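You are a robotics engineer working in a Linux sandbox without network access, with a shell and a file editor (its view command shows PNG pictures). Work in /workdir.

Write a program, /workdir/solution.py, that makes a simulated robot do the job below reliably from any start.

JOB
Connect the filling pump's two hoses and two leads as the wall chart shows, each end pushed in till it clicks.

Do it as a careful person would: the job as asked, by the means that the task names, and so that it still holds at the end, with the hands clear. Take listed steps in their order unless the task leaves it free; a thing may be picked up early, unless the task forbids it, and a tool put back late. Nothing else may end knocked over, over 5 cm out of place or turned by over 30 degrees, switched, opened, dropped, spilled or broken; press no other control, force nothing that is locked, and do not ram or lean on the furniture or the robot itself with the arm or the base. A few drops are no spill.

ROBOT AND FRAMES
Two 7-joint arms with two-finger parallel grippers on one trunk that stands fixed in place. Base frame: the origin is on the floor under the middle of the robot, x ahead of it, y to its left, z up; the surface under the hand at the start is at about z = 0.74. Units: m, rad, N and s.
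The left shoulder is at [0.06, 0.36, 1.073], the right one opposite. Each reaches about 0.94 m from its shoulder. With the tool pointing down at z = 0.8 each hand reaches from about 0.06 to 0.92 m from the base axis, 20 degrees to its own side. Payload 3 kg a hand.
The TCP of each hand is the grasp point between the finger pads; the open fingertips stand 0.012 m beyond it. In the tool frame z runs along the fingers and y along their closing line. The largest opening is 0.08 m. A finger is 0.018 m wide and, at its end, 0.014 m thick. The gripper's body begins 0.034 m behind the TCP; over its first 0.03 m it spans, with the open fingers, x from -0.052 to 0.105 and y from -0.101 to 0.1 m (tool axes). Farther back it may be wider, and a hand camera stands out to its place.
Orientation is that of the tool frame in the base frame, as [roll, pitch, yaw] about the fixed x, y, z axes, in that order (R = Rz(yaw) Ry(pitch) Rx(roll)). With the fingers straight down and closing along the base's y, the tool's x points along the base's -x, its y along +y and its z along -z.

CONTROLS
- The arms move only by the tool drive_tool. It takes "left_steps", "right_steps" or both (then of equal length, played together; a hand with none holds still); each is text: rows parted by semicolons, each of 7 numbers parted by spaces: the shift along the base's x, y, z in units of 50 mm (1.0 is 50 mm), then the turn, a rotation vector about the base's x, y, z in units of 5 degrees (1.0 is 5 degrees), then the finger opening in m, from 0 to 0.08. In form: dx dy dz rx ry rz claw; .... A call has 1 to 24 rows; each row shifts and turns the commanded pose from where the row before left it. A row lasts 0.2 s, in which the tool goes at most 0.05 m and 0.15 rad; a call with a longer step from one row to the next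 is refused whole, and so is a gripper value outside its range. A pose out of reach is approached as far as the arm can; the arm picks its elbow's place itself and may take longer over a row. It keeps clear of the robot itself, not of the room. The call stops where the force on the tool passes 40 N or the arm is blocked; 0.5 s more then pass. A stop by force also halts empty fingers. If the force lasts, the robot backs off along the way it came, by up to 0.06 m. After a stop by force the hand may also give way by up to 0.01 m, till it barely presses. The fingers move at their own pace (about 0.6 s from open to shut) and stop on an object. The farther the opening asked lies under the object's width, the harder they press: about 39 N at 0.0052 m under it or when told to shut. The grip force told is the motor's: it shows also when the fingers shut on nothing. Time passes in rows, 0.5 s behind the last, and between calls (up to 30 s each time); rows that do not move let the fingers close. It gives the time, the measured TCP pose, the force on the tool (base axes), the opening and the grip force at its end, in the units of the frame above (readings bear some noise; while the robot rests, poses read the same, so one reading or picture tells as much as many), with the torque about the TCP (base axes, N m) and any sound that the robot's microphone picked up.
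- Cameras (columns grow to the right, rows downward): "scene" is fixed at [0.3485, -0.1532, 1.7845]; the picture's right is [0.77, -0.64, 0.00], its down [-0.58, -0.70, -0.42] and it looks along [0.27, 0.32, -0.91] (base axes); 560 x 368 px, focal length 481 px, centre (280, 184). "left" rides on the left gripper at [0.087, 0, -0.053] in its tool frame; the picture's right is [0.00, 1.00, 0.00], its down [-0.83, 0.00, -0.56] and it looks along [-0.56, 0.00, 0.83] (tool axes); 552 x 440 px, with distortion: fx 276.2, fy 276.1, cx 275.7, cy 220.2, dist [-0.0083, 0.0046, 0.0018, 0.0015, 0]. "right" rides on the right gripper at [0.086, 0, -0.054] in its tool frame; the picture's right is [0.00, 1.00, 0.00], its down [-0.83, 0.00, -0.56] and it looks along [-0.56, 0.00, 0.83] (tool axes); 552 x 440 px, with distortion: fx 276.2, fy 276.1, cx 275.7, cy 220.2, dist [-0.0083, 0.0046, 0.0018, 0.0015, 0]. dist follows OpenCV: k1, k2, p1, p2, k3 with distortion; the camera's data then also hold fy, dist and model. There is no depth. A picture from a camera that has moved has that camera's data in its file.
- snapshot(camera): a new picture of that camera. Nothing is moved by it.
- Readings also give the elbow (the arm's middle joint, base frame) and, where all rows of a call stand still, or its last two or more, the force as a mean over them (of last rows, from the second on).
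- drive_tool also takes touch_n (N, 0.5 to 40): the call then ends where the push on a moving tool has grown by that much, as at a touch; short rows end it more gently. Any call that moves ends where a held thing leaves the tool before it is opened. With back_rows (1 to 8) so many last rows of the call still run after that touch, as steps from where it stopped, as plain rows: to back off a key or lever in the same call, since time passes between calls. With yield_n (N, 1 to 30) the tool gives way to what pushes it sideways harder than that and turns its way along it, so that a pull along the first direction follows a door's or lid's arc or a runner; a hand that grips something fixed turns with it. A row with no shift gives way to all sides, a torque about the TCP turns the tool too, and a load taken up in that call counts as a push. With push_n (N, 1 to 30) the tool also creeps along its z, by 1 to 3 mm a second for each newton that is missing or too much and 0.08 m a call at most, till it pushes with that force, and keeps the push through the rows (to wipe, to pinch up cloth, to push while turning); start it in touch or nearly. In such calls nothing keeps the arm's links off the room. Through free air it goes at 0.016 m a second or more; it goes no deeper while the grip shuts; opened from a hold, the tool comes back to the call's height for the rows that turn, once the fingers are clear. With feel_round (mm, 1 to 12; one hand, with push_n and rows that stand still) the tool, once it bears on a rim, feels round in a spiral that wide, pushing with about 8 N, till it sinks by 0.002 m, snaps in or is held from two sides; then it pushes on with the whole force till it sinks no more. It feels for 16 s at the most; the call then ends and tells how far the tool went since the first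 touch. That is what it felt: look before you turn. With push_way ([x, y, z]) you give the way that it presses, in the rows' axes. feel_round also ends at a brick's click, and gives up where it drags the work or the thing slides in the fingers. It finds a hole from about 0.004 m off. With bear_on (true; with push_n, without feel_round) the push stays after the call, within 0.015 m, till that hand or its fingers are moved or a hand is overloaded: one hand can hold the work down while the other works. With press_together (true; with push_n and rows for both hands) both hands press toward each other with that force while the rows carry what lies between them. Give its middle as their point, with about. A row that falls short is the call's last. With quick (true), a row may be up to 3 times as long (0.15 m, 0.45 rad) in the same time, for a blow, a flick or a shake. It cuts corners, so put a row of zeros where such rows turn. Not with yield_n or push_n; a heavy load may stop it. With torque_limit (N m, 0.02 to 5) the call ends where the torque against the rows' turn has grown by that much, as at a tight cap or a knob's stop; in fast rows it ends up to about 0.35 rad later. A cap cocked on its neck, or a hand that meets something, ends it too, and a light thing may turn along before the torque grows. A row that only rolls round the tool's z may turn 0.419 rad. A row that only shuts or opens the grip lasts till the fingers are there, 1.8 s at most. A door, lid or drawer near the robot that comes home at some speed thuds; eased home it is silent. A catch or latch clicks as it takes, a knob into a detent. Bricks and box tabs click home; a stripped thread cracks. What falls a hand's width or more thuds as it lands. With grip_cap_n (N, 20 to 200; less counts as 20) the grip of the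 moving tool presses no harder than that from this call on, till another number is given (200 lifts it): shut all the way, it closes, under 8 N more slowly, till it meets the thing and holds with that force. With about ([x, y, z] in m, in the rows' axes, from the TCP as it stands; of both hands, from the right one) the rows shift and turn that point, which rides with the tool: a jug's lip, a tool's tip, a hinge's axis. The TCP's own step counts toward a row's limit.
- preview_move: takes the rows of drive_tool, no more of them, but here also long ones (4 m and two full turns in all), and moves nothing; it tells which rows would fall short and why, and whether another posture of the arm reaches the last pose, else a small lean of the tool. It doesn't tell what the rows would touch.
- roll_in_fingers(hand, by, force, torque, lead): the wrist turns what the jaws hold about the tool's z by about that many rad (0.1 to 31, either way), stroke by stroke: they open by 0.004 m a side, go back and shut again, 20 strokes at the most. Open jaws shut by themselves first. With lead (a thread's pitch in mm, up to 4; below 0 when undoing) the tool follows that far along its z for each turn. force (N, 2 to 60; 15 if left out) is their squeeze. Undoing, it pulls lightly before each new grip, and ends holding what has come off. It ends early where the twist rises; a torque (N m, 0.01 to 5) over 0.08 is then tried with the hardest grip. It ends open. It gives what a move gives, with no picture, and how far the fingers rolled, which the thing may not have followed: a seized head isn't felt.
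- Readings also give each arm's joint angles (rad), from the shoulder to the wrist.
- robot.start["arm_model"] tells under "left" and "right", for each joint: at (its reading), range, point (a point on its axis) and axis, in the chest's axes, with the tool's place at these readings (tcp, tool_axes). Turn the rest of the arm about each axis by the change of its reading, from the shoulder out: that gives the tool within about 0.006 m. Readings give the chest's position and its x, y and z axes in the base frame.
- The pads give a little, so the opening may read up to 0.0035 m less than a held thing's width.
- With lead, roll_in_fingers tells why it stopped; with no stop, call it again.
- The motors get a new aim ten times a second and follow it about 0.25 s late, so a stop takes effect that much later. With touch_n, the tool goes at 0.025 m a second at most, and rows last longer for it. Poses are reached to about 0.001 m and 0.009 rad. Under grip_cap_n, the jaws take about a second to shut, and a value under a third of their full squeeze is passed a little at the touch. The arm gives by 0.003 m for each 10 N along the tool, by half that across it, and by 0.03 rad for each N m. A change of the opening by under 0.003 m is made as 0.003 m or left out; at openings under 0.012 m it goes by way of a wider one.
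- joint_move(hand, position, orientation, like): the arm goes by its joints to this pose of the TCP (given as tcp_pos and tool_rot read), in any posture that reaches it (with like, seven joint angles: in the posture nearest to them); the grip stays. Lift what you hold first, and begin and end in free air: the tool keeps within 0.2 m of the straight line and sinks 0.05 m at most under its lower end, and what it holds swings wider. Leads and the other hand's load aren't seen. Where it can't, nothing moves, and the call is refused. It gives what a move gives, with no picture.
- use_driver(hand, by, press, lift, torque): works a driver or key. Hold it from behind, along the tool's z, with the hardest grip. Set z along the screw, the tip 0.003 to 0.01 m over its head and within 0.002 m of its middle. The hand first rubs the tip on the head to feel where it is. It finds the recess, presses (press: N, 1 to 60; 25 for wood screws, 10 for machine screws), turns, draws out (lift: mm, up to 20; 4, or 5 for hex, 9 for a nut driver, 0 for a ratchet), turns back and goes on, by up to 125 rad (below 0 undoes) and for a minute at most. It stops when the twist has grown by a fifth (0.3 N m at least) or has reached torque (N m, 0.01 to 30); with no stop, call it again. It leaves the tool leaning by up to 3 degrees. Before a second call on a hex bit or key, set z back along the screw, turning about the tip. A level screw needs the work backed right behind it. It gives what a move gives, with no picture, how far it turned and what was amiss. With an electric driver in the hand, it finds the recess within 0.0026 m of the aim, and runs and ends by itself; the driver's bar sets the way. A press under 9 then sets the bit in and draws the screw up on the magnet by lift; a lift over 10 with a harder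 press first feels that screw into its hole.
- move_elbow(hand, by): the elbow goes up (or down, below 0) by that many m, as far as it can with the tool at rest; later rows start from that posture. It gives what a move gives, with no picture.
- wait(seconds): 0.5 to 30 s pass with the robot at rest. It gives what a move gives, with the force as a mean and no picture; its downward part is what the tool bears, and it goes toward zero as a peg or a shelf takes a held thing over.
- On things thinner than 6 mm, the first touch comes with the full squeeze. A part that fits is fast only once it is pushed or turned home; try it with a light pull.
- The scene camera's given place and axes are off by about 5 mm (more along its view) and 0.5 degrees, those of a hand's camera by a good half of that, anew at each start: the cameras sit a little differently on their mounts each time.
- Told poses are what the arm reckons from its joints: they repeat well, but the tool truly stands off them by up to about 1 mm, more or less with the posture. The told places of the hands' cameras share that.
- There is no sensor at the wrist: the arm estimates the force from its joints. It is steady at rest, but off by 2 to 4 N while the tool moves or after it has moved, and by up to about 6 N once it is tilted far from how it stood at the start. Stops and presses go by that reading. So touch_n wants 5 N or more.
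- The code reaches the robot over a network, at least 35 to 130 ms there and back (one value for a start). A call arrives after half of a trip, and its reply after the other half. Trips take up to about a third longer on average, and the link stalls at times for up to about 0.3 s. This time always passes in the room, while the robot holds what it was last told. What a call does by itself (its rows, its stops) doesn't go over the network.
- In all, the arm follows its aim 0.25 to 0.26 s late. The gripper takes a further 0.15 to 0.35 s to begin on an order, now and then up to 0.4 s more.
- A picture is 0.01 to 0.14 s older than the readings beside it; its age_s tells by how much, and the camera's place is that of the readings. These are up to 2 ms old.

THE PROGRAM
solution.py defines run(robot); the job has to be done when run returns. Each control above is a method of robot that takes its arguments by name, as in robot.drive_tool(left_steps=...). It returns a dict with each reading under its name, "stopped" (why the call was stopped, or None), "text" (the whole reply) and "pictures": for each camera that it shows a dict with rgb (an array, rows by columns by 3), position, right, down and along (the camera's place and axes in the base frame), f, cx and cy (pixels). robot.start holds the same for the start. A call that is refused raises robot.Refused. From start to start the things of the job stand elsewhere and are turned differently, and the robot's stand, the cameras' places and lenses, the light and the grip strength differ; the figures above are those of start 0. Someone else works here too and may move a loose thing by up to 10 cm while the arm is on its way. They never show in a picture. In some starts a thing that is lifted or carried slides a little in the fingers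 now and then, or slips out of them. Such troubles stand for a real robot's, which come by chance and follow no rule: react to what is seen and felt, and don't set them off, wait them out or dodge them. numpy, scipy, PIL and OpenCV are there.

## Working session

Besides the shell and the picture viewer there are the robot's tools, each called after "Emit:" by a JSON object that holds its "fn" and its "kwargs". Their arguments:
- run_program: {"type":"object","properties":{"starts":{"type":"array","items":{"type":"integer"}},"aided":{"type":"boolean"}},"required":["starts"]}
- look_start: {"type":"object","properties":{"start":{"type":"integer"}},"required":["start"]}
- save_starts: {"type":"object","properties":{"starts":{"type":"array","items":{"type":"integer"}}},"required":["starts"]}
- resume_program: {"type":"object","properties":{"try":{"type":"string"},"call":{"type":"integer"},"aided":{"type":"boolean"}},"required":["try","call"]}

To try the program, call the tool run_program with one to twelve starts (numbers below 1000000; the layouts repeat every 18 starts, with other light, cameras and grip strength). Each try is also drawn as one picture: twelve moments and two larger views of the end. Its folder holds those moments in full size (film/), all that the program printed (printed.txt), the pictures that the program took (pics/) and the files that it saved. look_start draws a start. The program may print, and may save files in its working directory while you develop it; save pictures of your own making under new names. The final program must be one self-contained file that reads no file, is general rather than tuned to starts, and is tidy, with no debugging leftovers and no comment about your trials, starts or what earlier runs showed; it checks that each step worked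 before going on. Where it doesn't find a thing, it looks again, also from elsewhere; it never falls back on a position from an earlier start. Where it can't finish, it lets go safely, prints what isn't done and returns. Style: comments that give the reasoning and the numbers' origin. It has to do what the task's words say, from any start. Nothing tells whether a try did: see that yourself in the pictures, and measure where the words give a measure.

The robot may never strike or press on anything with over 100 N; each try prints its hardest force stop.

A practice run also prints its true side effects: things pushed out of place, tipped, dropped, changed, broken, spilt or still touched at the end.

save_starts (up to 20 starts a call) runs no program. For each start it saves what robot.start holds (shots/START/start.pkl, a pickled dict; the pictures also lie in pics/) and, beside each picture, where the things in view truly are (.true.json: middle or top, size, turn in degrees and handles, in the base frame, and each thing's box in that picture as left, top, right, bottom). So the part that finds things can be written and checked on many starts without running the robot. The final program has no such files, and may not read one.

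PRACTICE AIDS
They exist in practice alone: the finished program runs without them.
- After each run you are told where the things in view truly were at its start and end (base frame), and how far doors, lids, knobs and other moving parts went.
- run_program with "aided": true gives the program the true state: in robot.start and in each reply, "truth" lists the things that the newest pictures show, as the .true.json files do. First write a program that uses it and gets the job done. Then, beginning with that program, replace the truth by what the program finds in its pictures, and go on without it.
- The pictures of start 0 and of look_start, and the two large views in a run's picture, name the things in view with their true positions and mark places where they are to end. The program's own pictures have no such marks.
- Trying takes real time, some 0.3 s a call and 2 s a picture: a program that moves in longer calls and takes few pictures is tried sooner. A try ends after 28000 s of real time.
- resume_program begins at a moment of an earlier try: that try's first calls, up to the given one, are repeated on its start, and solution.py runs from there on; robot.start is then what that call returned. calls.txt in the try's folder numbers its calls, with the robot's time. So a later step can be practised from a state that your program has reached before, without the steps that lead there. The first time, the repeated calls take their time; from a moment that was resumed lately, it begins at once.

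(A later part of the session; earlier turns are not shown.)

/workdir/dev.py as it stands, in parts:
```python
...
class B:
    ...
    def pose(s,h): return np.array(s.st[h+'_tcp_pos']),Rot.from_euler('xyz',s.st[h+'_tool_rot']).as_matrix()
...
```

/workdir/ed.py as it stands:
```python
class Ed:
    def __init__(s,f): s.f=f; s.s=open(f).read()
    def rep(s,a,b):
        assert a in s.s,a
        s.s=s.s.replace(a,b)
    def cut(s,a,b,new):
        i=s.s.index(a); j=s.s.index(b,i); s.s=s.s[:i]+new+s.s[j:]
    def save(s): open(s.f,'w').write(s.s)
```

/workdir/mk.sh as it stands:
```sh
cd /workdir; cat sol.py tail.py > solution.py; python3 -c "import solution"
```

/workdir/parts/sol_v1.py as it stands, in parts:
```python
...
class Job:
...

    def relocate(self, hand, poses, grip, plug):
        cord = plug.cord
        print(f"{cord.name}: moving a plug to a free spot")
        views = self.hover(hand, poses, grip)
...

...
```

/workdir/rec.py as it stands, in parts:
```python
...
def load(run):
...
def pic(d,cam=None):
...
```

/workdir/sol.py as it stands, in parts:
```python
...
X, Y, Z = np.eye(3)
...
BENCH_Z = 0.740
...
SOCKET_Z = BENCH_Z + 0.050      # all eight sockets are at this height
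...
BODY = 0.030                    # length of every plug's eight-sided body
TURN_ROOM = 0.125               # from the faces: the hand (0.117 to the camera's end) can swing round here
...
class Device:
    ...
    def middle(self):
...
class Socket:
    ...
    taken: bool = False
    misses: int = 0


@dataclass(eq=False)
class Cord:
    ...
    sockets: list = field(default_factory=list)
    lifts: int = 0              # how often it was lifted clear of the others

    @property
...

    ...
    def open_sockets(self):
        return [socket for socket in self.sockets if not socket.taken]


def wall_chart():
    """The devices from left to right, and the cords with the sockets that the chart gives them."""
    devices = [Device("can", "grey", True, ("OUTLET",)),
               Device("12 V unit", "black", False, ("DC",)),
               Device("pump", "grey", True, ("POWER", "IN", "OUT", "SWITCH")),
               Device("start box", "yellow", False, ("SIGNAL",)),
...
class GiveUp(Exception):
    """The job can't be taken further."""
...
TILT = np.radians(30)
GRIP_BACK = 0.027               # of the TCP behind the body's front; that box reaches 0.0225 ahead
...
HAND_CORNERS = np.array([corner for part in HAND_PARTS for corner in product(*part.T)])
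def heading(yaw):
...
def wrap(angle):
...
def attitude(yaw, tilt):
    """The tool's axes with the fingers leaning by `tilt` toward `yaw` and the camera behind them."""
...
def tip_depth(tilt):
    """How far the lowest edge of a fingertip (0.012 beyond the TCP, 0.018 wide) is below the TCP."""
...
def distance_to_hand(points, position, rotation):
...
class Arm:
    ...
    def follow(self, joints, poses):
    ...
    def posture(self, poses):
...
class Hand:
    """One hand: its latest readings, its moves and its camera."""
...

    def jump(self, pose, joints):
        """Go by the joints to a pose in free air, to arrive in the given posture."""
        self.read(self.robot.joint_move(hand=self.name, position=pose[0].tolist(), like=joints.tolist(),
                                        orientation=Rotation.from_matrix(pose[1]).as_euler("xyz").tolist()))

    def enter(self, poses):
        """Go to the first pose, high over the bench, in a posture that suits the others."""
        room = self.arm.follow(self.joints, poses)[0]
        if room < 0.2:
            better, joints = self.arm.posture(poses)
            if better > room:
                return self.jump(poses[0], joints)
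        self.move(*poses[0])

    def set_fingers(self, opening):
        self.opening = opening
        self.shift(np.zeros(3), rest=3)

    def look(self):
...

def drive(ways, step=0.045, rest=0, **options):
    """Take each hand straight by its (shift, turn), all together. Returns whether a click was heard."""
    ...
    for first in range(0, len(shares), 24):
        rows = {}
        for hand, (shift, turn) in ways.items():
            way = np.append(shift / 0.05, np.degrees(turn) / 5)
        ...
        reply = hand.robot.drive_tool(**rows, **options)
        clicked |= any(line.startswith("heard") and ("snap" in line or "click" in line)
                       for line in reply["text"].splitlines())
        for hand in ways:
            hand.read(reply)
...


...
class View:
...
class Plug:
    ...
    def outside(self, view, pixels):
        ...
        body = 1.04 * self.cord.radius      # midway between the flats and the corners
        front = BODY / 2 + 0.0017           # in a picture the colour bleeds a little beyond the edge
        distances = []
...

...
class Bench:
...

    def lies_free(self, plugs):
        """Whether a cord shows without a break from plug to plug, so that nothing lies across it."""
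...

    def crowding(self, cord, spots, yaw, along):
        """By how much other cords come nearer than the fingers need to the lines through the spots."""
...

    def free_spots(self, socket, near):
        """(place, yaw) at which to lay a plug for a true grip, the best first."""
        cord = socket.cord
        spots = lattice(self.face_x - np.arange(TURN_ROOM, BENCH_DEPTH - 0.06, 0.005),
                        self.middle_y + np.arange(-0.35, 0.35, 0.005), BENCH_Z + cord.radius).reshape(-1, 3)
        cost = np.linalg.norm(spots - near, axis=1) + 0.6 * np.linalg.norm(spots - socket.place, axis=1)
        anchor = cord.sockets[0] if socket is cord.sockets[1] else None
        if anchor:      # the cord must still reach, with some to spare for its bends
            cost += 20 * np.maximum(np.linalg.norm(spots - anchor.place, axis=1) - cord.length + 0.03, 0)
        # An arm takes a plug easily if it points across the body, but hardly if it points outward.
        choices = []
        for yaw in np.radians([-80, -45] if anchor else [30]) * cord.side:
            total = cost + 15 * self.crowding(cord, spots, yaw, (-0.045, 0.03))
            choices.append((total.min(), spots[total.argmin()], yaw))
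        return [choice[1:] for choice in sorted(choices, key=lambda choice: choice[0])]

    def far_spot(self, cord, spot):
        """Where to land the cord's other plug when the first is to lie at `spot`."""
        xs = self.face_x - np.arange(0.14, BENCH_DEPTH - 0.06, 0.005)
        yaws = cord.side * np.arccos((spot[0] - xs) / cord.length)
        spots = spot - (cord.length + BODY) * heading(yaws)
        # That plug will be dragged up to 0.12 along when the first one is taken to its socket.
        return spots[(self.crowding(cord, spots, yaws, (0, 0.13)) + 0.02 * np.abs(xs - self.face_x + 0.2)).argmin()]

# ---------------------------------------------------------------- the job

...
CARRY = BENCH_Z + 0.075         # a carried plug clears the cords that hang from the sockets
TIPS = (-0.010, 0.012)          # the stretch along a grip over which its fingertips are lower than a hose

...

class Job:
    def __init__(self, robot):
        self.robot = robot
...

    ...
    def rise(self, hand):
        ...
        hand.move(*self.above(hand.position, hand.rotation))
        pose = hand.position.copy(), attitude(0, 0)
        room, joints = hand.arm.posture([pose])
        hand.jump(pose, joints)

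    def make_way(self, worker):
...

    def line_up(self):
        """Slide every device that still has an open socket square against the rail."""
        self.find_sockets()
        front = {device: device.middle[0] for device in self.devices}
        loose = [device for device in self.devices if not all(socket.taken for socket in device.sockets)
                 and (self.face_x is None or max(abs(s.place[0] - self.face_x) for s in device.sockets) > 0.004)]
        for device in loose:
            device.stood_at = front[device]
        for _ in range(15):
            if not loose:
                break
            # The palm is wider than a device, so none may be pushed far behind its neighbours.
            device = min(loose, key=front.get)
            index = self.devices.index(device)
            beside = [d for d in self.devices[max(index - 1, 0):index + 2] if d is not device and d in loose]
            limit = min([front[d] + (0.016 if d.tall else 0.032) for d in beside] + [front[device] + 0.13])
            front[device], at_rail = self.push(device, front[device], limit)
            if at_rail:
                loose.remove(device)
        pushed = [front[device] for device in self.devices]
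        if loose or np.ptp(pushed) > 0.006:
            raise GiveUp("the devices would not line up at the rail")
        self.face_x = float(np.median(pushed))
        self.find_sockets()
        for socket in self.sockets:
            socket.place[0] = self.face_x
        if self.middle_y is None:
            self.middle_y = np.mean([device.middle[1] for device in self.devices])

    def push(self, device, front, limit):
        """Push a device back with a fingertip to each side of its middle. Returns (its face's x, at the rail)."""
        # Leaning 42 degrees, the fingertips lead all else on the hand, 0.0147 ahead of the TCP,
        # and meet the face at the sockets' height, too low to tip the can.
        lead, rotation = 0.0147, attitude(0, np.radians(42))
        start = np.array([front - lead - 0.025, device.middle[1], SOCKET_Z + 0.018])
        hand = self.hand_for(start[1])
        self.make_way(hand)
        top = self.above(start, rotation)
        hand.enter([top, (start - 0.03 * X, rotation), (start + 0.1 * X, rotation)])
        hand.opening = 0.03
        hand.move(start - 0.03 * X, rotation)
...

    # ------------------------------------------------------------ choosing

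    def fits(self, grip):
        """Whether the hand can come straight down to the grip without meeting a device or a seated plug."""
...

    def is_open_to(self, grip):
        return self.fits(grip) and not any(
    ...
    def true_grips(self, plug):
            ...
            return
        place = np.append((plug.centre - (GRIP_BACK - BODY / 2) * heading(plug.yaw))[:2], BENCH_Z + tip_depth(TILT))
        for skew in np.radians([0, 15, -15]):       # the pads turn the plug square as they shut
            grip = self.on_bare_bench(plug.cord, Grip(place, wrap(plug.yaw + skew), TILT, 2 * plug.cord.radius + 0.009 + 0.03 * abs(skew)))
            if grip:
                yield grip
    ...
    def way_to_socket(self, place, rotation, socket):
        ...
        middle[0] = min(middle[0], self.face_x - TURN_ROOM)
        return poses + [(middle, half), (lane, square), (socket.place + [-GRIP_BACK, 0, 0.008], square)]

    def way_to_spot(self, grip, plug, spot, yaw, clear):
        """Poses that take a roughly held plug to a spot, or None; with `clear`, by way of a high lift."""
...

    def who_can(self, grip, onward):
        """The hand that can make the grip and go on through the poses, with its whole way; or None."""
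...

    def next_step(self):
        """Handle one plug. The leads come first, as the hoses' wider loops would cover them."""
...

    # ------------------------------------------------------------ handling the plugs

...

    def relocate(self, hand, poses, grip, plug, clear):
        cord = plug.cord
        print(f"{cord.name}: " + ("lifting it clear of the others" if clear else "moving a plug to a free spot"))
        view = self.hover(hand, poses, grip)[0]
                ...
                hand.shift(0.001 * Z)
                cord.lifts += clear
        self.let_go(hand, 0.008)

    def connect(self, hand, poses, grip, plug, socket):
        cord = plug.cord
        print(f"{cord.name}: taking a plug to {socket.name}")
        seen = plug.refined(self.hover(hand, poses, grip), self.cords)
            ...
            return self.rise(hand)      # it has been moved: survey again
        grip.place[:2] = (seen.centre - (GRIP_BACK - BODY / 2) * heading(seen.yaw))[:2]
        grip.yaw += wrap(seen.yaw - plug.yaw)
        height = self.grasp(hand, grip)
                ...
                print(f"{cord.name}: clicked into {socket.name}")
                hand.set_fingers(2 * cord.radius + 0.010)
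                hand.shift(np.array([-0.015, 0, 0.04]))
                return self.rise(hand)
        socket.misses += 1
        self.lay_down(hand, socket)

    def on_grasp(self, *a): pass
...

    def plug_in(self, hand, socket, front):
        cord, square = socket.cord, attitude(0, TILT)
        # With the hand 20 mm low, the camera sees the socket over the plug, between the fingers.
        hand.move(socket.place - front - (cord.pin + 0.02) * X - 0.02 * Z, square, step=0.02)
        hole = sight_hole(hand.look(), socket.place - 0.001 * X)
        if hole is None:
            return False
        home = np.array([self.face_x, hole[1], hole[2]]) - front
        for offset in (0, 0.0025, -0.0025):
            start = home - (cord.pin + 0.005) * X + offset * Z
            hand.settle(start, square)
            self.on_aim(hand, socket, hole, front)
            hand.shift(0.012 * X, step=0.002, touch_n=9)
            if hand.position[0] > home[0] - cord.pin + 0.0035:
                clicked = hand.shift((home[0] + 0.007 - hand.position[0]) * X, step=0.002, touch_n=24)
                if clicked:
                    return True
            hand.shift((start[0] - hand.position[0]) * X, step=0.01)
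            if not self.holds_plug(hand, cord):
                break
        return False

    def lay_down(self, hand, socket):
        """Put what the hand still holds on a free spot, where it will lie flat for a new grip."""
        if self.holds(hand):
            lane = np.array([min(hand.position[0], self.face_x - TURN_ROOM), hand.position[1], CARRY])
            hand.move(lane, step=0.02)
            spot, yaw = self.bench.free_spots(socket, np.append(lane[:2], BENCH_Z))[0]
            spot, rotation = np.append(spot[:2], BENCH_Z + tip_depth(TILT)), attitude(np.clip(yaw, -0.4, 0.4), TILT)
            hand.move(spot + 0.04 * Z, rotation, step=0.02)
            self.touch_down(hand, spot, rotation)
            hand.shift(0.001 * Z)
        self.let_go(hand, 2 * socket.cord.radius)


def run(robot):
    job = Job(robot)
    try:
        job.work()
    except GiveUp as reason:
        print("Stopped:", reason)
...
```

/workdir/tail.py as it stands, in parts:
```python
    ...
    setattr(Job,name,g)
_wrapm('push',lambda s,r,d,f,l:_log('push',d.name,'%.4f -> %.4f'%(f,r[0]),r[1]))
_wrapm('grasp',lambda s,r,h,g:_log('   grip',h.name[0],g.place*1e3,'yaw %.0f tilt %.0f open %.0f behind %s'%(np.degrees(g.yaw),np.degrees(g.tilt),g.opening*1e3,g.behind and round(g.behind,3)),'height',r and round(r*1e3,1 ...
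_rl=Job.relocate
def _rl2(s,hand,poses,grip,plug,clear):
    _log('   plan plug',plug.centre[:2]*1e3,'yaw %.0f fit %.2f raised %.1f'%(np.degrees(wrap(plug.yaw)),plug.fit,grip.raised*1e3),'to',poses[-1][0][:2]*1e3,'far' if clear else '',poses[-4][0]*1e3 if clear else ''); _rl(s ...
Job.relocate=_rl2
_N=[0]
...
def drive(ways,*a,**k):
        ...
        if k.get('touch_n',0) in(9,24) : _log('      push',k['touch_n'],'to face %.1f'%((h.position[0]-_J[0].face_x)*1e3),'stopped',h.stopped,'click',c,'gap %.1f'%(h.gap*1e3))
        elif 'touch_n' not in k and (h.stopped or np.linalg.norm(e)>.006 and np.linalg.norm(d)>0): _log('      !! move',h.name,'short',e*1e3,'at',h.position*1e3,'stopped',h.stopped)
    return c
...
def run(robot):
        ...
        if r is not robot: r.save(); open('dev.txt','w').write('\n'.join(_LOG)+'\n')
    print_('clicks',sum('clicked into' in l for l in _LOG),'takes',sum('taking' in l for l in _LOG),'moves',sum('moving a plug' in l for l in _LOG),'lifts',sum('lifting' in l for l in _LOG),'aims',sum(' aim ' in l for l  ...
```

```bash
cd /workdir && python3 - <<'E'
from ed import Ed
e=Ed('sol.py')
e.rep("    misses: int = 0\n","    misses: int = 0\n    spots: list = field(default_factory=list)       # where its plug has been laid so far\n")
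e.rep("    lifts: int = 0              # how often it was lifted clear of the others\n","")
e.rep('''        return [socket for socket in self.sockets if not socket.taken]

''','''        return [socket for socket in self.sockets if not socket.taken]

    @property
    def anchor(self):
        """The socket that it already hangs from, if any."""
        return next((socket for socket in self.sockets if socket.taken), None)

''')
e.rep("front = BODY / 2 + 0.0017 ","front = BODY / 2 + 0.0005 ")
e.cut('    def jump(self, pose, joints):','    def set_fingers','''    def jump(self, pose, joints):
        """Go to a pose in free air: by the joints, to arrive in the given posture, or failing that straight."""
        if joints is not None:
            try:
                turn = Rotation.from_matrix(pose[1]).as_euler("xyz")
                return self.read(self.robot.joint_move(hand=self.name, position=pose[0].tolist(),
                                                       orientation=turn.tolist(), like=joints.tolist()))
            except self.robot.Refused:
                pass
        self.move(*pose)

    def enter(self, poses):
        """Go to the first pose, high over the bench, in a posture that suits the others."""
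        room = self.arm.follow(self.joints, poses)[0]
        better, joints = self.arm.posture(poses) if room < 0.2 else (room, None)
        self.jump(poses[0], joints if better > room else None)

''')
# sounds helper
e.rep('''        clicked |= any(line.startswith("heard") and ("snap" in line or "click" in line)
                       for line in reply["text"].splitlines())
''','''        clicked |= heard_click(reply)
''')
e.rep('''def drive(ways, step=0.045, rest=0, **options):''','''def heard_click(reply):
    return any(line.startswith("heard") and ("snap" in line or "click" in line) for line in reply["text"].splitlines())


def row_text(shift, turn, opening):
    return " ".join(f"{value:.5f}" for value in (*shift / 0.05, *np.degrees(turn) / 5, opening))


def drive(ways, step=0.045, rest=0, **options):''')
e.cut('''        rows = {}
        for hand, (shift, turn) in ways.items():''','''        clicked |= heard''','''        rows = {hand.name + "_steps": ";".join(row_text(share * shift, share * turn, hand.opening)
                                               for share in shares[first:first + 24])
                for hand, (shift, turn) in ways.items()}
        reply = next(iter(ways)).robot.drive_tool(**rows, **options)
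''')
e.rep('''    def set_fingers(self, opening):''','''    def rock(self, force):
        """Push along x while rocking 2 mm up, down and to each side. Returns whether a click was heard."""
        ways = [0 * Z, 0 * Z] + [sign * 0.001 * axis for axis in (Z, Y, Z) for sign in (-1, -1, 1, 1, 1, 1, -1, -1)][:22]
        reply = self.robot.drive_tool(**{self.name + "_steps": ";".join(row_text(way, 0 * Z, self.opening) for way in ways)},
                                      push_n=force, push_way=X.tolist())
        self.read(reply)
        return heard_click(reply)

    def set_fingers(self, opening):''')
e.cut('    def lies_free(self, plugs):','    def crowding','')
e.cut('    def free_spots(self, socket, near):','# ---------------------------------------------------------------- the job','''    def free_spots(self, socket, near):
        """(place, yaw) at which to lay the plug for a socket, the best first and none tried before."""
        cord = socket.cord
        # A cord that hangs from nothing slides off the bench if its bow reaches over the front edge.
        spots = lattice(self.face_x - np.arange(TURN_ROOM, 0.25 if cord.anchor else 0.19, 0.005),
                        self.middle_y + cord.side * np.arange(0.01, 0.36, 0.005), BENCH_Z + cord.radius).reshape(-1, 3)
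        cost = np.linalg.norm(spots - near, axis=1) + 0.3 * np.linalg.norm(spots - socket.place, axis=1)
        if cord.anchor:     # the cord must still reach, with some to spare for its bends
            cost += 20 * np.maximum(np.linalg.norm(spots - cord.anchor.place, axis=1) - cord.length + 0.05, 0)
        for tried in socket.spots:
            cost += 0.2 * (np.linalg.norm(spots - tried, axis=1) < 0.03)
        # The pin is to point away from the rest of the cord, and a little toward the devices.
        yaws = np.radians([-75, -45] if cord.anchor else [70, 40]) * cord.side
        costs = np.array([cost + 15 * self.crowding(cord, spots, yaw, (-0.045, 0.03)) + 0.01 * index
                          for index, yaw in enumerate(yaws)])
        while costs.min() < np.inf:
            way, best = np.unravel_index(costs.argmin(), costs.shape)
            yield spots[best], yaws[way]
            costs[way, np.linalg.norm(spots - spots[best], axis=1) < 0.02] = np.inf


''')
e.cut('    def line_up(self):','    # ------------------------------------------------------------ choosing','''    def line_up(self):
        """Slide all devices square against the rail, and learn where their faces then are."""
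        self.find_sockets()
        front = {device: device.middle[0] for device in self.devices}
        for device in self.devices:
            device.stood_at = front[device]
        loose = list(self.devices)
        for force in (14, 18, 22):      # the first is twice what any device slides at
            while loose:
                # The palm is wider than a device, so none may be pushed far behind its neighbours.
                device = min(loose, key=front.get)
                index = self.devices.index(device)
                beside = [d for d in self.devices[max(index - 1, 0):index + 2] if d is not device and d in loose]
                limit = min([front[d] + (0.016 if d.tall else 0.032) for d in beside] + [front[device] + 0.13])
                before = front[device]
                front[device], stopped = self.push(device, before, limit, force)
                if stopped or not before + 0.003 < front[device] < device.stood_at + 0.12:
                    loose.remove(device)
            # One that stopped short of the others has caught on something: it gets another push.
            self.face_x = float(np.median(list(front.values())))
            loose = [device for device in self.devices if front[device] < self.face_x - 0.003]
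            self.find_sockets()
            if not loose:
                break
        else:
            raise GiveUp("the devices would not line up at the rail")
        self.middle_y = np.mean([device.middle[1] for device in self.devices])
        self.keep_in_line()

    def keep_in_line(self):
        """Push back any device with an open socket that the latest pictures show off the rail."""
        for _ in range(3):
            # Seen from above, a socket's x is good to about 3 mm.
            strays = {socket.device for socket in self.sockets if socket.place[0] < self.face_x - 0.005}
            for device in sorted(strays, key=lambda device: device.middle[0]):
                self.push(device, min(socket.place[0] for socket in device.sockets), self.face_x + 0.012, 14)
            if not strays:
                break
            self.find_sockets()
        for socket in self.sockets:
            socket.place[0] = self.face_x

    def push(self, device, front, limit, force):
        """Push a device back with a fingertip to each side of its middle. Returns (its face's x, whether it stopped)."""
        # Leaning 42 degrees, the fingertips lead all else on the hand, 0.0147 ahead of the TCP. They
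        # meet the face at the sockets' height, too low to tip the can, or else just over the plugs.
        lead, rotation = 0.0147, attitude(0, np.radians(42))
        plugged = any(socket.taken for socket in device.sockets)
        start = np.array([front - lead - 0.025, device.middle[1], SOCKET_Z + (0.042 if plugged else 0.018)])
        hand = self.hand_for(start[1])
        self.make_way(hand)
        top = self.above(start, rotation)
        hand.enter([top, (start - 0.03 * X, rotation), (start + 0.1 * X, rotation)])
        hand.opening = 0.03
        hand.move(start - 0.03 * X, rotation)
        hand.move(start, rotation)
        hand.shift((limit - lead - hand.position[0]) * X, step=0.003, touch_n=force)
        result = hand.position[0] + lead, hand.stopped
        hand.shift(-0.05 * X)
        hand.move(*top)
        return result

    def put_back(self):
        """Draw devices that stood far from the rail forward by their plugs, to about 0.03 from their old place."""
        far = [device for device in self.devices if self.face_x - device.stood_at > 0.041]
        # The palm passes over a low neighbour that already stands forward, but not over a tall one.
        for device in sorted(far, key=lambda device: (device.tall, -device.stood_at)):
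            socket = device.sockets[len(device.sockets) // 2]
            if not socket.taken:
                continue
            hand, square = self.hand_for(socket.place[1]), attitude(0, TILT)
            place, pull = socket.place + SEATED, (device.stood_at + 0.03 - self.face_x) * X
            way = [self.above(place, square), (place + [-0.03, 0, 0.06], square), (place, square)]
            self.make_way(hand)
            hand.enter(way + [(place + pull, square)])
            hand.opening = 2 * socket.cord.radius + 0.014
            hand.move(*way[1])
            hand.move(*way[2], step=0.01)
            hand.set_fingers(0)
            if self.holds_plug(hand, socket.cord):
                hand.shift(pull, step=0.003)
                for moved in device.sockets:
                    moved.place = moved.place + pull
            self.leave_socket(hand, socket)

''')
e.rep('''TIPS = (-0.010''','''SEATED = np.array([-GRIP_BACK, 0, 0.009])       # from a socket to the TCP that holds its seated plug
TIPS = (-0.010''')
e.rep("(socket.place + [-GRIP_BACK, 0, 0.008], square)","(socket.place + SEATED, square)")
e.cut('    def fits(self, grip):','    def is_open_to','''    def fits(self, grip, sockets=None):
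        """Whether the hand can come straight down to the grip without meeting a device or a seated plug."""
        rotation = grip.rotation
        if (grip.place + HAND_CORNERS @ rotation.T)[:, 0].max() > self.face_x - 0.007:
            return False
        sockets = sockets or [socket for socket in self.sockets if socket.taken]
        seated = np.array([socket.place - out * X for socket in sockets for out in (0.01, 0.025, 0.04, 0.055)]).reshape(-1, 3)
        return all(distance_to_hand(seated, grip.place + up * Z, rotation) > 0.014 for up in (0, 0.02, 0.04))

''')
e.rep('''        place = np.append((plug.centre - (GRIP_BACK - BODY / 2) * heading(plug.yaw))[:2], BENCH_Z + tip_depth(TILT))
        for skew in np.radians([0, 15, -15]):       # the pads turn the plug square as they shut
            grip = self.on_bare_bench(plug.cord, Grip(place, wrap(plug.yaw + skew), TILT, 2 * plug.cord.radius + 0.009 + 0.03 * abs(skew)))
''','''        for skew in np.radians([0, 15, -15]):       # the pads turn the plug square as they shut
            grip = self.on_bare_bench(plug.cord, true_grip(plug, skew))
''')
e.rep('''class Job:
''','''def true_grip(plug, skew=0.0):
    place = np.append((plug.centre - (GRIP_BACK - BODY / 2) * heading(plug.yaw))[:2], BENCH_Z + tip_depth(TILT))
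    return Grip(place, wrap(plug.yaw + skew), TILT, 2 * plug.cord.radius + 0.009 + 0.03 * abs(skew))


class Job:
''')
e.cut('    def way_to_spot(','    def who_can','''    def way_to_spot(self, grip, plug, spot, yaw):
        """Poses that take a roughly held plug to a spot, or None."""
        turn = wrap(yaw - plug.yaw)
        low = spot + Rotation.from_euler("Z", turn).apply(grip.place - plug.centre)
        low[0] = min(low[0], self.face_x - TURN_ROOM)
        # Shutting on a skew, the pads turn the cord toward their own line.
        end = Grip(low, grip.yaw + wrap(turn - grip.skew / 2), grip.tilt, grip.opening)
        if not self.fits(end):
            return None
        up = (0.045 + min(grip.behind, 0.1) / 2) * Z
        out = np.append(min(grip.place[0], self.face_x - TURN_ROOM), grip.place[1:])
        return [(grip.place + up, grip.rotation), (out + up, grip.rotation), (low + up, end.rotation), (low, end.rotation)]

''')
e.cut('    def next_step(self):','    # ------------------------------------------------------------ handling the plugs','''    def good_spots(self, socket, near):
        """Free spots from which the plug can go to its socket, even when more plugs are in by then."""
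        for spot, yaw in islice(self.bench.free_spots(socket, near), 30):
            grip = true_grip(Plug(socket.cord, spot, yaw))
            roomy = self.fits(replace(grip, place=grip.place + 0.01 * X), self.sockets if socket.cord.anchor else None)
            if roomy and self.who_can(grip, self.way_to_socket(grip.place, grip.rotation, socket)):
                yield spot, yaw

    def loose_plug(self, cord):
        """The plug for the cord's next socket: of two, the one nearer to the outer device."""
        plugs = sorted(self.bench.find_plugs(cord), key=lambda plug: -cord.side * plug.centre[1])
        if plugs and (cord.anchor or len(plugs) == 2 or cord.side * (plugs[0].centre[1] - self.middle_y) > 0.05):
            return plugs[0]
        return None

    def under_loop(self, cord, plug):
        """Whether the cord's loop will come to lie over another cord's plug once its second end is in."""
        aside, out = (-0.01, 0.32) if cord.is_hose else (0.05, 0.19)        # a loop's reach, with a finger's room
        return (cord.anchor is not None and plug.cord.side != cord.side and len(plug.cord.open_sockets[0].spots) < 3
                and cord.side * (plug.centre[1] - self.middle_y) > aside and self.face_x - plug.centre[0] < out)

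    def next_step(self):
        """Handle one plug.

        All outer ends go in first. That only pulls the cords along their own lines, so none is
        wound round another. Leads go before hoses, whose wider loops would cover them."""
        plugs = list(filter(None, (self.loose_plug(cord) for cord in self.cords if cord.open_sockets)))
        in_the_way = {plug: [other for other in plugs if self.under_loop(plug.cord, other)] for plug in plugs}
        ready = {plug: self.plan_connection(plug) for plug in plugs}
        plugs.sort(key=lambda plug: (plug.cord.open_sockets[0].misses // 3, plug.cord.anchor is not None,
                                     plug.cord.is_hose, bool(in_the_way[plug]), not ready[plug]))
        for plug in plugs:
            if any(self.try_to_move(other) for other in in_the_way[plug]):
                return
            if ready[plug]:
                return self.connect(*ready[plug], plug)
            if self.try_to_move(plug):
                return
        raise GiveUp("no plug can be reached")

    def plan_connection(self, plug):
        """(hand, its way, grip) that takes the plug straight to its socket, or None."""
        for grip in self.true_grips(plug):
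            plan = self.who_can(grip, self.way_to_socket(grip.place, grip.rotation, plug.cord.open_sockets[0]))
            if plan:
                return *plan, grip
        return None

    def try_to_move(self, plug):
        socket = plug.cord.open_sockets[0]
        spots = list(islice(self.good_spots(socket, plug.centre), 4))
        for grip in islice(self.rough_grips(plug), 24):
            for spot, yaw in spots:
                way = self.way_to_spot(grip, plug, spot, yaw)
                plan = way and self.who_can(grip, way)
                if plan:
                    socket.spots.append(spot)
                    self.relocate(*plan, grip, plug)
                    return True
        return False

''')
e.rep('''    def relocate(self, hand, poses, grip, plug, clear):''','''    def relocate(self, hand, poses, grip, plug):''')
e.rep('''print(f"{cord.name}: " + ("lifting it clear of the others" if clear else "moving a plug to a free spot"))''','''print(f"{cord.name}: moving a plug to a free spot")''')
e.rep("                cord.lifts += clear\n","")
e.rep('''    def connect(self, hand, poses, grip, plug, socket):
        cord = plug.cord
''','''    def connect(self, hand, poses, grip, plug):
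        cord, socket = plug.cord, plug.cord.open_sockets[0]
''')
e.rep('''        grip.place[:2] = (seen.centre - (GRIP_BACK - BODY / 2) * heading(seen.yaw))[:2]
''','''        grip.place = true_grip(seen).place
''')
e.rep('''                hand.set_fingers(2 * cord.radius + 0.010)
                hand.shift(np.array([-0.015, 0, 0.04]))
                return self.rise(hand)
        socket.misses += 1
        self.lay_down(hand, socket)
''','''                return self.leave_socket(hand, socket)
        socket.misses += 1
        self.lay_down(hand, socket)
        self.find_sockets()
        self.keep_in_line()

    def leave_socket(self, hand, socket):
        hand.set_fingers(2 * socket.cord.radius + 0.010)
        hand.shift(np.array([-0.015, 0, 0.04]))
        self.rise(hand)
''')
e.cut('    def plug_in(self, hand, socket, front):','def run(robot):','''    def plug_in(self, hand, socket, front):
        """Find the hole with the pin and push the plug home. Returns whether it clicked."""
        cord, square = socket.cord, attitude(0, TILT)
        # With the hand 20 mm low, the camera sees the socket over the plug, between the fingers.
        hand.move(socket.place - front - (cord.pin + 0.02) * X - 0.02 * Z, square, step=0.02)
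        hole = sight_hole(hand.look(), socket.place - 0.001 * X)
        if hole is None:
            return False
        home = np.array([self.face_x, hole[1], hole[2]]) - front
        start = home - (cord.pin + 0.005) * X

        def probe(offset):
            """How deep the pin goes under a push too light to twist the plug in the fingers."""
            if hand.position[0] > start[0] + 0.001:
                hand.shift((start[0] - hand.position[0]) * X, step=0.01)
            hand.settle(start + offset, square)
            self.on_aim(hand, socket, hole, front)
            hand.shift(0.012 * X, step=0.002, touch_n=9)
            return hand.position[0] - home[0] + cord.pin

        # A hole takes a pin from 2 mm off. The pin's height is least sure, as the plug may lie nose up or down.
        offsets, depths = 0.0025 * np.array([0 * Z, Z, -Z, Y, -Y]), []
        while len(depths) < len(offsets) and max(depths, default=0) < 0.003 and self.holds_plug(hand, cord):
            depths.append(probe(offsets[len(depths)]))
        best = int(np.argmax(depths)) if depths else 0
        # The shortest pin meets its catch 5 mm in, and its place in the fingers is only known to 2 mm.
        if depths and depths[best] > 0.001 and (best == len(depths) - 1 or probe(offsets[best]) > 0.001):
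            # Going back to the hole's own line on the way turns a slanting plug straight.
            if hand.move(home + 0.007 * X, step=0.002, touch_n=24) or hand.rock(22) or hand.rock(30):
                return True
        hand.shift((start[0] - 0.005 - hand.position[0]) * X, step=0.003)
        return False

    def lay_down(self, hand, socket):
        """Put what the hand still holds on a free spot, where it will lie flat for a new grip."""
        if self.holds(hand):
            lane = np.array([min(hand.position[0], self.face_x - TURN_ROOM), hand.position[1], CARRY])
            hand.move(lane, step=0.02)
            below = Grip(np.append(lane[:2], BENCH_Z + tip_depth(TILT)), 0.0, TILT, 0.0)
            ends = (true_grip(Plug(socket.cord, *spot)) for spot in self.good_spots(socket, below.place))
            end = next((end for end in ends if hand.arm.follow(hand.joints, [(end.place + 0.05 * Z, end.rotation),
                                                                             (end.place, end.rotation)])[0] > 0.05), below)
            hand.move(end.place + 0.05 * Z, end.rotation, step=0.02)
            self.touch_down(hand, end.place, end.rotation)
            hand.shift(0.001 * Z)
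        self.let_go(hand, 2 * socket.cord.radius)


''')
e.rep('''        pose = hand.position.copy(), attitude(0, 0)
        room, joints = hand.arm.posture([pose])
        hand.jump(pose, joints)
''','''        pose = hand.position.copy(), attitude(0, 0)
        hand.jump(pose, hand.arm.posture([pose])[1])
''')
e.save()
t=Ed('tail.py')
t.rep("lambda s,r,d,f,l:","lambda s,r,d,f,l,F:")
t.cut("def _rl2(","Job.relocate=","""def _rl2(s,hand,poses,grip,plug):
    _log('   plan plug',plug.centre[:2]*1e3,'yaw %.0f fit %.2f raised %.1f'%(np.degrees(wrap(plug.yaw)),plug.fit,grip.raised*1e3),'to',poses[-1][0][:2]*1e3); _rl(s,hand,poses,grip,plug)
_rk=Hand.rock
def _rk2(s,f):
    c=_rk(s,f); _log('      rock',f,'to face %.1f'%((s.position[0]-_J[0].face_x)*1e3),'click',c,'gap %.1f'%(s.gap*1e3),s.stopped); return c
Hand.rock=_rk2
""")
t.rep("'lifts',sum('lifting' in l for l in _LOG),","'rocks',sum(' rock ' in l for l in _LOG),")
t.rep("np.linalg.norm(e)>.006 and","np.linalg.norm(e)>.011 and")
t.save()
E
sh mk.sh; grep -n "def work" -A12 sol.py
cat > t7.py <<'E'
from sol import *
import rec,time
np.set_printoptions(precision=3,suppress=True,linewidth=190)
class R: pass
for s in range(18,27):
    log=rec.load(f'runs/009_start{s}'); r=R(); r.start=log[0][2]; j=Job(r); V=[];S=[]
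    for h in('left','right'):
        ps=[rec.pic(d,h) for n,k,d in log[1:] if h in d['pictures']]
        off=lens_offset([View(p,np.zeros(3)) for p in ps[:4]]); V+=[View(p,off) for p in ps[4:]]; S+=[View(p,off) for p in ps[:4]]
    j.face_views=S; j.find_sockets(); j.face_x=.771 if s in(21,24,25) else .721; j.middle_y=np.mean([d.middle[1] for d in j.devices])
    for so in j.sockets: so.place[0]=j.face_x
    j.bench=Bench(V,j.cords,j.face_x,j.middle_y)
    for m in j.bench.maps.values(): m[-45:]=0
    t0=time.time(); print(s,end=' ')
    j.relocate=lambda h,poses,g,p:print('move',h.name[0],'yaw %.0f'%np.degrees(g.yaw),g.behind,g.raised,p.centre[:2],poses[-1][0][:2],end=' | ')
    for c in j.cords:
        p=j.loose_plug(c); print(c.colour,end=' ')
        if p is None: print('NONE',end=' | '); continue
        pl=j.plan_connection(p)
        if pl: print('direct',pl[0].name[0],end=' | ')
        elif not j.try_to_move(p): print('STUCK',end=' | ')
    print('%.1f'%(time.time()-t0))
E
python3 t7.py
```

```text
687:    def work(self):
688-        self.calibrate()
689-        self.line_up()
690-        for _ in range(45):
691-            self.survey()
692-            if all(socket.taken for socket in self.sockets):
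693-                break
694-            self.next_step()
695-        self.put_back()
696-
697-    # ------------------------------------------------------------ looking
698-
699-    def sweep(self, x, z, tilt, left_ys, apart):
18 black move l yaw 30 0.0 0.0 [0.66  0.418] [0.596 0.442] | yellow move r yaw -40 0.0 0.0 [ 0.628 -0.174] [ 0.596 -0.178] | blue move l yaw 101 0.0 0.0 [0.442 0.458] [0.536 0.452] | red direct r | 5.8
19 black move l yaw 42 0.0 0.0075 [0.631 0.33 ] [0.556 0.355] | yellow direct r | blue move l yaw 92 0.0 0.0 [0.449 0.41 ] [0.536 0.415] | red direct r | 3.9
20 black direct l | yellow STUCK | blue direct l | red direct r | 3.9
21 black move l yaw 92 0.031 0.0 [0.525 0.371] [0.636 0.316] | yellow direct r | blue direct l | red direct r | 1.9
22 black direct l | yellow move r yaw -82 0.0 0.0075 [ 0.61  -0.113] [ 0.556 -0.018] | blue move l yaw 84 0.0 0.0 [0.538 0.445] [0.571 0.417] | red move r yaw -99 0.0 0.0 [ 0.563 -0.259] [ 0.596 -0.213] | 2.7
23 black direct l | yellow direct r | blue move l yaw 92 0.0 0.0 [0.432 0.382] [0.596 0.349] | red direct r | 2.7
24 black direct l | yellow move r yaw -47 0.0 0.0 [ 0.677 -0.1  ] [ 0.646 -0.141] | blue direct l | red move r yaw 118 0.095 0.0 [0.694 0.004] [0.548 0.006] | 2.7
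25 black direct l | yellow move r yaw -84 0.031 0.0 [ 0.647 -0.146] [ 0.575 -0.211] | blue move l yaw 92 0.0 0.0 [0.589 0.446] [0.596 0.405] | red direct r | 1.8
26 black direct l | yellow direct r | blue direct l | red direct r | 2.1
```

Emit:
{"fn": "run_program", "kwargs": {"starts": [36,37,38,40,42,41], "aided": true}}

```text
start 36: the program ran to its end; ended at 1048 s after 766 calls; force stops 0; side effects: none; picture: runs/012_start36/film.png
truly, at the start (base frame, m): blue hose middle [0.507, 0.19, 0.745]; blue coupling middle [0.44, 0.464, 0.748], turned -135.0 degrees; blue coupling middle [0.598, -0.078, 0.749], turned 113.0 degrees; red hose middle [0.561, 0.065, 0.744]; red coupling middle [0.589, 0.346, 0.748], turned -135.0 degrees; red coupling middle [0.535, -0.217, 0.748], turned -66.0 degrees; black lead middle [0.619, 0.238, 0.743]; black plug middle [0.662, 0.422, 0.746], turned 165.0 degrees; black plug middle [0.619, 0.052, 0.747], turned 110.0 degrees; yellow lead middle [0.614, 0.009, 0.743]; yellow plug middle [0.593, 0.2, 0.746], turned 57.0 degrees; yellow plug middle [0.631, -0.182, 0.746], turned 24.0 degrees; light switch rocker middle [0.833, 0.2, 1.243], turned to 7.0 degrees (shut -7.0, open 7.0); nozzle stand middle [0.73, -0.221, 0.853], turned -95.0 degrees; power unit middle [0.745, 0.305, 0.785], turned -97.0 degrees; white supply can middle [0.753, 0.441, 0.838], turned -96.0 degrees
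truly, at the end (base frame, m): blue hose middle [0.586, 0.292, 0.764]; blue coupling middle [0.715, 0.442, 0.79], turned 109.0 degrees; blue coupling middle [0.715, 0.134, 0.79], turned 90.0 degrees; red hose middle [0.584, -0.068, 0.764]; red coupling middle [0.715, 0.076, 0.79], turned -148.0 degrees; black lead middle [0.611, 0.21, 0.766]; black plug middle [0.7, 0.26, 0.79], turned 130.0 degrees; black plug middle [0.712, 0.192, 0.79], turned 90.0 degrees; yellow lead middle [0.527, -0.062, 0.762]; yellow plug middle [0.377, -0.026, 0.693], turned -177.0 degrees; yellow plug middle [0.714, -0.091, 0.79], turned 90.0 degrees; tester spray middle [0.376, -0.702, 0.779], turned -90.0 degrees; yellow cloth middle [0.529, -0.498, 0.758], its own corners [[0.488, -0.56, 0.743], [0.463, -0.434, 0.764], [0.56, -0.522, 0.782], [0.589, -0.623, 0.742]], 27% lying open; white tester jar middle [0.496, -0.732, 0.766], turned -90.0 degrees; teal balm jar middle [0.531, 0.756, 0.757], turned 170.0 degrees
truly, parts that move: light switch rocker turns from -7 (shut) to 7 (open) degrees: 7 at the start, 7 to 7 on the way, 7 at the end
clicks 7 takes 11 moves 7 rocks 5 aims 22 odd 5 cpu 51 [' 765 Stopped: no plug can be reached', ' 767 Not done: the yellow lead is not in pump SWITCH.']

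start 37: the program ran to its end; ended at 1711 s after 1236 calls; force stops 1, the hardest at 40 N; side effects: none; picture: runs/012_start37/film.png
truly, at the start (base frame, m): blue hose middle [0.457, 0.138, 0.744]; blue coupling middle [0.448, 0.421, 0.748], turned -161.0 degrees; blue coupling middle [0.468, -0.145, 0.748], turned -119.0 degrees; red hose middle [0.576, 0.187, 0.744]; red coupling middle [0.631, 0.465, 0.748], turned -150.0 degrees; red coupling middle [0.521, -0.09, 0.748], turned -36.0 degrees; black lead middle [0.61, 0.149, 0.744]; black plug middle [0.631, 0.336, 0.746], turned 67.0 degrees; black plug middle [0.594, -0.04, 0.746], turned 170.0 degrees; yellow lead middle [0.617, 0.056, 0.744]; yellow plug middle [0.62, 0.247, 0.746], turned -15.0 degrees; yellow plug middle [0.605, -0.134, 0.746], turned 166.0 degrees; light switch rocker middle [0.833, 0.2, 1.243], turned to 7.0 degrees (shut -7.0, open 7.0); white supply can middle [0.751, 0.427, 0.838], turned -90.0 degrees; yellow switch box middle [0.745, -0.097, 0.787], turned -105.0 degrees
truly, at the end (base frame, m): blue hose middle [0.502, 0.346, 0.755]; blue coupling middle [0.715, 0.427, 0.79], turned -122.0 degrees; blue coupling middle [0.464, 0.115, 0.748], turned 16.0 degrees; red hose middle [0.487, -0.152, 0.754]; red coupling middle [0.43, 0.067, 0.748], turned 176.0 degrees; black lead middle [0.614, 0.251, 0.767]; black plug middle [0.711, 0.311, 0.79], turned 115.0 degrees; black plug middle [0.708, 0.183, 0.79], turned -67.0 degrees; yellow lead middle [0.606, 0.008, 0.771]; yellow plug middle [0.706, 0.009, 0.789], turned -92.0 degrees; yellow plug middle [0.679, -0.067, 0.79], turned 49.0 degrees; tester spray middle [0.376, -0.702, 0.779],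 turned -90.0 degrees; yellow cloth middle [0.529, -0.498, 0.758], its own corners [[0.488, -0.56, 0.743], [0.463, -0.434, 0.764], [0.56, -0.522, 0.782], [0.589, -0.623, 0.742]], 27% lying open; white tester jar middle [0.496, -0.732, 0.766], turned -90.0 degrees
truly, parts that move: light switch rocker turns from -7 (shut) to 7 (open) degrees: 7 at the start, 7 to 7 on the way, 7 at the end
clicks 5 takes 8 moves 33 rocks 2 aims 12 odd 2 cpu 114 ['1235 Stopped: not every socket could be found', '1237 Not done: the blue hose is not in pump IN.']

start 38: the program ran to its end; ended at 901 s after 640 calls; force stops 1, the hardest at 40 N; side effects: none; picture: runs/012_start38/film.png
truly, at the start (base frame, m): blue hose middle [0.553, 0.193, 0.744]; blue coupling middle [0.508, 0.472, 0.748], turned -147.0 degrees; blue coupling middle [0.593, -0.086, 0.748], turned 96.0 degrees; red hose middle [0.56, 0.04, 0.745]; red coupling middle [0.63, 0.314, 0.748], turned 85.0 degrees; red coupling middle [0.505, -0.238, 0.748], turned -19.0 degrees; black lead middle [0.589, 0.215, 0.745]; black plug middle [0.614, 0.402, 0.746], turned -13.0 degrees; black plug middle [0.538, 0.035, 0.748], turned 68.0 degrees; yellow lead middle [0.583, -0.018, 0.745]; yellow plug middle [0.517, 0.162, 0.747], turned 118.0 degrees; yellow plug middle [0.631, -0.204, 0.746], turned 20.0 degrees; yellow switch box middle [0.721, -0.09, 0.787], turned -103.0 degrees; nozzle stand middle [0.756, -0.217, 0.853], turned -91.0 degrees; filling pump middle [0.776, 0.105, 0.817], turned -90.0 degrees
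truly, at the end (base frame, m): blue hose middle [0.585, 0.288, 0.764]; blue coupling middle [0.715, 0.433, 0.79], turned 118.0 degrees; blue coupling middle [0.715, 0.134, 0.79], turned -114.0 degrees; red hose middle [0.584, -0.067, 0.764]; red coupling middle [0.715, 0.076, 0.79], turned 103.0 degrees; red coupling middle [0.715, -0.217, 0.79], turned -26.0 degrees; black lead middle [0.636, 0.205, 0.767]; black plug middle [0.705, 0.277, 0.79], turned 168.0 degrees; black plug middle [0.712, 0.192, 0.79], turned 93.0 degrees; yellow lead middle [0.531, -0.063, 0.765]; yellow plug middle [0.365, -0.023, 0.706], turned 166.0 degrees; yellow plug middle [0.714, -0.086, 0.79], turned 74.0 degrees; tester spray middle [0.376, -0.702, 0.779], turned -90.0 degrees; yellow cloth middle [0.529, -0.498, 0.758], its own corners [[0.487, -0.56, 0.743], [0.463, -0.434, 0.764], [0.56, -0.522, 0.782], [0.589, -0.623, 0.742]], 27% lying open; white tester jar middle [0.496, -0.732, 0.766], turned -90.0 degrees; teal balm jar middle [0.531, 0.756, 0.757], turned 170.0 degrees
clicks 7 takes 8 moves 11 rocks 2 aims 9 odd 0 cpu 44 [' 639 Stopped: no plug can be reached', ' 641 Not done: the yellow lead is not in pump SWITCH.']

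start 40: the program ran to its end; ended at 1010 s after 718 calls; force stops 0; side effects: none; picture: runs/012_start40/film.png
truly, at the start (base frame, m): blue hose middle [0.51, 0.172, 0.745]; blue coupling middle [0.538, 0.454, 0.748], turned 90.0 degrees; blue coupling middle [0.486, -0.109, 0.748], turned -35.0 degrees; red hose middle [0.607, 0.012, 0.744]; red coupling middle [0.654, 0.291, 0.748], turned -150.0 degrees; red coupling middle [0.561, -0.267, 0.748], turned -53.0 degrees; black lead middle [0.536, 0.266, 0.743]; black plug middle [0.495, 0.451, 0.746], turned 35.0 degrees; black plug middle [0.592, 0.084, 0.746], turned 49.0 degrees; yellow lead middle [0.568, 0.067, 0.744]; yellow plug middle [0.517, 0.252, 0.746], turned 16.0 degrees; yellow plug middle [0.61, -0.12, 0.747], turned 100.0 degrees; nozzle stand middle [0.762, -0.231, 0.853], turned -85.0 degrees; white supply can middle [0.739, 0.438, 0.838], turned -94.0 degrees; yellow switch box middle [0.776, -0.1, 0.787], turned -90.0 degrees; power unit middle [0.745, 0.303, 0.785], turned -77.0 degrees
truly, at the end (base frame, m): blue hose middle [0.59, 0.294, 0.765]; blue coupling middle [0.715, 0.439, 0.79], turned 155.0 degrees; blue coupling middle [0.715, 0.124, 0.79], turned 90.0 degrees; red hose middle [0.585, -0.079, 0.764]; red coupling middle [0.715, 0.066, 0.79], turned 128.0 degrees; red coupling middle [0.715, -0.232, 0.79], turned -49.0 degrees; black lead middle [0.613, 0.242, 0.772]; black plug middle [0.712, 0.298, 0.79], turned -132.0 degrees; black plug middle [0.712, 0.183, 0.79], turned 66.0 degrees; yellow lead middle [0.619, -0.055, 0.766]; yellow plug middle [0.714, 0.008, 0.79], turned 131.0 degrees; yellow plug middle [0.714, -0.1, 0.79],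 turned -89.0 degrees; tester spray middle [0.376, -0.702, 0.779], turned -90.0 degrees; yellow cloth middle [0.529, -0.498, 0.758], its own corners [[0.487, -0.56, 0.743], [0.463, -0.434, 0.764], [0.56, -0.522, 0.782], [0.589, -0.623, 0.742]], 27% lying open; white tester jar middle [0.496, -0.732, 0.766], turned -90.0 degrees; teal balm jar middle [0.531, 0.756, 0.757], turned 170.0 degrees
clicks 8 takes 8 moves 12 rocks 2 aims 12 odd 1 cpu 47 []

start 42: the program ran to its end; ended at 820 s after 541 calls; force stops 0; side effects: none; picture: runs/012_start42/film.png
truly, at the start (base frame, m): blue hose middle [0.569, 0.209, 0.745]; blue coupling middle [0.507, 0.485, 0.748], turned -150.0 degrees; blue coupling middle [0.634, -0.067, 0.748], turned -121.0 degrees; red hose middle [0.598, 0.263, 0.747]; red coupling middle [0.552, 0.541, 0.748], turned 7.0 degrees; red coupling middle [0.695, 0.0, 0.752], turned -153.0 degrees; black lead middle [0.586, 0.271, 0.743]; black plug middle [0.637, 0.454, 0.746], turned -138.0 degrees; black plug middle [0.534, 0.089, 0.746], turned -66.0 degrees; yellow lead middle [0.681, 0.087, 0.743]; yellow plug middle [0.687, 0.279, 0.746], turned 33.0 degrees; yellow plug middle [0.676, -0.105, 0.746], turned 29.0 degrees; white supply can middle [0.747, 0.535, 0.838], turned -86.0 degrees; nozzle stand middle [0.788, -0.125, 0.853], turned -84.0 degrees; yellow switch box middle [0.801, 0.006, 0.787], turned -83.0 degrees; power unit middle [0.778, 0.397, 0.785], turned -85.0 degrees
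truly, at the end (base frame, m): blue hose middle [0.545, 0.28, 0.75]; blue coupling middle [0.746, 0.448, 0.79], turned 152.0 degrees; blue coupling middle [0.377, 0.197, 0.641], turned 25.0 degrees; red hose middle [0.54, -0.062, 0.757]; red coupling middle [0.456, 0.164, 0.751], turned 8.0 degrees; red coupling middle [0.765, -0.127, 0.79], turned -115.0 degrees; black lead middle [0.674, 0.302, 0.779]; black plug middle [0.757, 0.371, 0.789], turned 168.0 degrees; black plug middle [0.761, 0.294, 0.79], turned -88.0 degrees; yellow lead middle [0.574, -0.001, 0.771]; yellow plug middle [0.764, 0.003, 0.79], turned 90.0 degrees; tester spray middle [0.426, -0.602, 0.779], turned -90.0 degrees; white tester jar middle [0.546, -0.632, 0.766], turned -90.0 degrees; yellow cloth middle [0.579, -0.398, 0.758], its own corners [[0.537, -0.46, 0.743], [0.513, -0.334, 0.764], [0.61, -0.422, 0.782], [0.639, -0.523, 0.742]], 27% lying open
clicks 5 takes 5 moves 10 rocks 2 aims 6 odd 0 cpu 35 [' 540 Stopped: no plug can be reached', ' 542 Not done: the blue hose is not in pump IN.']

start 41: the program ran to its end; ended at 722 s after 513 calls; force stops 0; side effects: none; picture: runs/012_start41/film.png
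truly, at the start (base frame, m): blue hose middle [0.442, 0.111, 0.744]; blue coupling middle [0.43, 0.394, 0.748], turned -160.0 degrees; blue coupling middle [0.453, -0.172, 0.748], turned -118.0 degrees; red hose middle [0.553, 0.039, 0.744]; red coupling middle [0.523, 0.32, 0.748], turned -151.0 degrees; red coupling middle [0.584, -0.243, 0.748], turned -9.0 degrees; black lead middle [0.569, 0.245, 0.743]; black plug middle [0.55, 0.433, 0.746], turned 44.0 degrees; black plug middle [0.615, 0.061, 0.746], turned 40.0 degrees; yellow lead middle [0.581, -0.004, 0.743]; yellow plug middle [0.548, 0.185, 0.746], turned 52.0 degrees; yellow plug middle [0.621, -0.191, 0.746], turned 87.0 degrees; white supply can middle [0.761, 0.448, 0.838], turned -89.0 degrees; yellow switch box middle [0.751, -0.08, 0.787], turned -92.0 degrees; power unit middle [0.738, 0.308, 0.785], turned -95.0 degrees; nozzle stand middle [0.742, -0.227, 0.853], turned -82.0 degrees
truly, at the end (base frame, m): blue hose middle [0.587, 0.296, 0.764]; blue coupling middle [0.715, 0.448, 0.79], turned 165.0 degrees; blue coupling middle [0.715, 0.134, 0.79], turned -58.0 degrees; red hose middle [0.586, -0.072, 0.764]; red coupling middle [0.715, 0.076, 0.79], turned 130.0 degrees; red coupling middle [0.715, -0.228, 0.79], turned -68.0 degrees; black lead middle [0.615, 0.258, 0.768]; black plug middle [0.712, 0.31, 0.79], turned -154.0 degrees; black plug middle [0.712, 0.192, 0.79], turned 90.0 degrees; yellow lead middle [0.614, -0.024, 0.767]; yellow plug middle [0.714, 0.018, 0.79], turned 132.0 degrees; yellow plug middle [0.714, -0.079, 0.79], turned 46.0 degrees; tester spray middle [0.376, -0.702, 0.779], turned -90.0 degrees; yellow cloth middle [0.529, -0.498, 0.758], its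 own corners [[0.488, -0.56, 0.743], [0.463, -0.434, 0.764], [0.56, -0.522, 0.782], [0.589, -0.623, 0.742]], 27% lying open; white tester jar middle [0.496, -0.732, 0.766], turned -90.0 degrees; teal balm jar middle [0.531, 0.756, 0.757], turned 170.0 degrees
clicks 8 takes 8 moves 4 rocks 0 aims 18 odd 0 cpu 34 []
```

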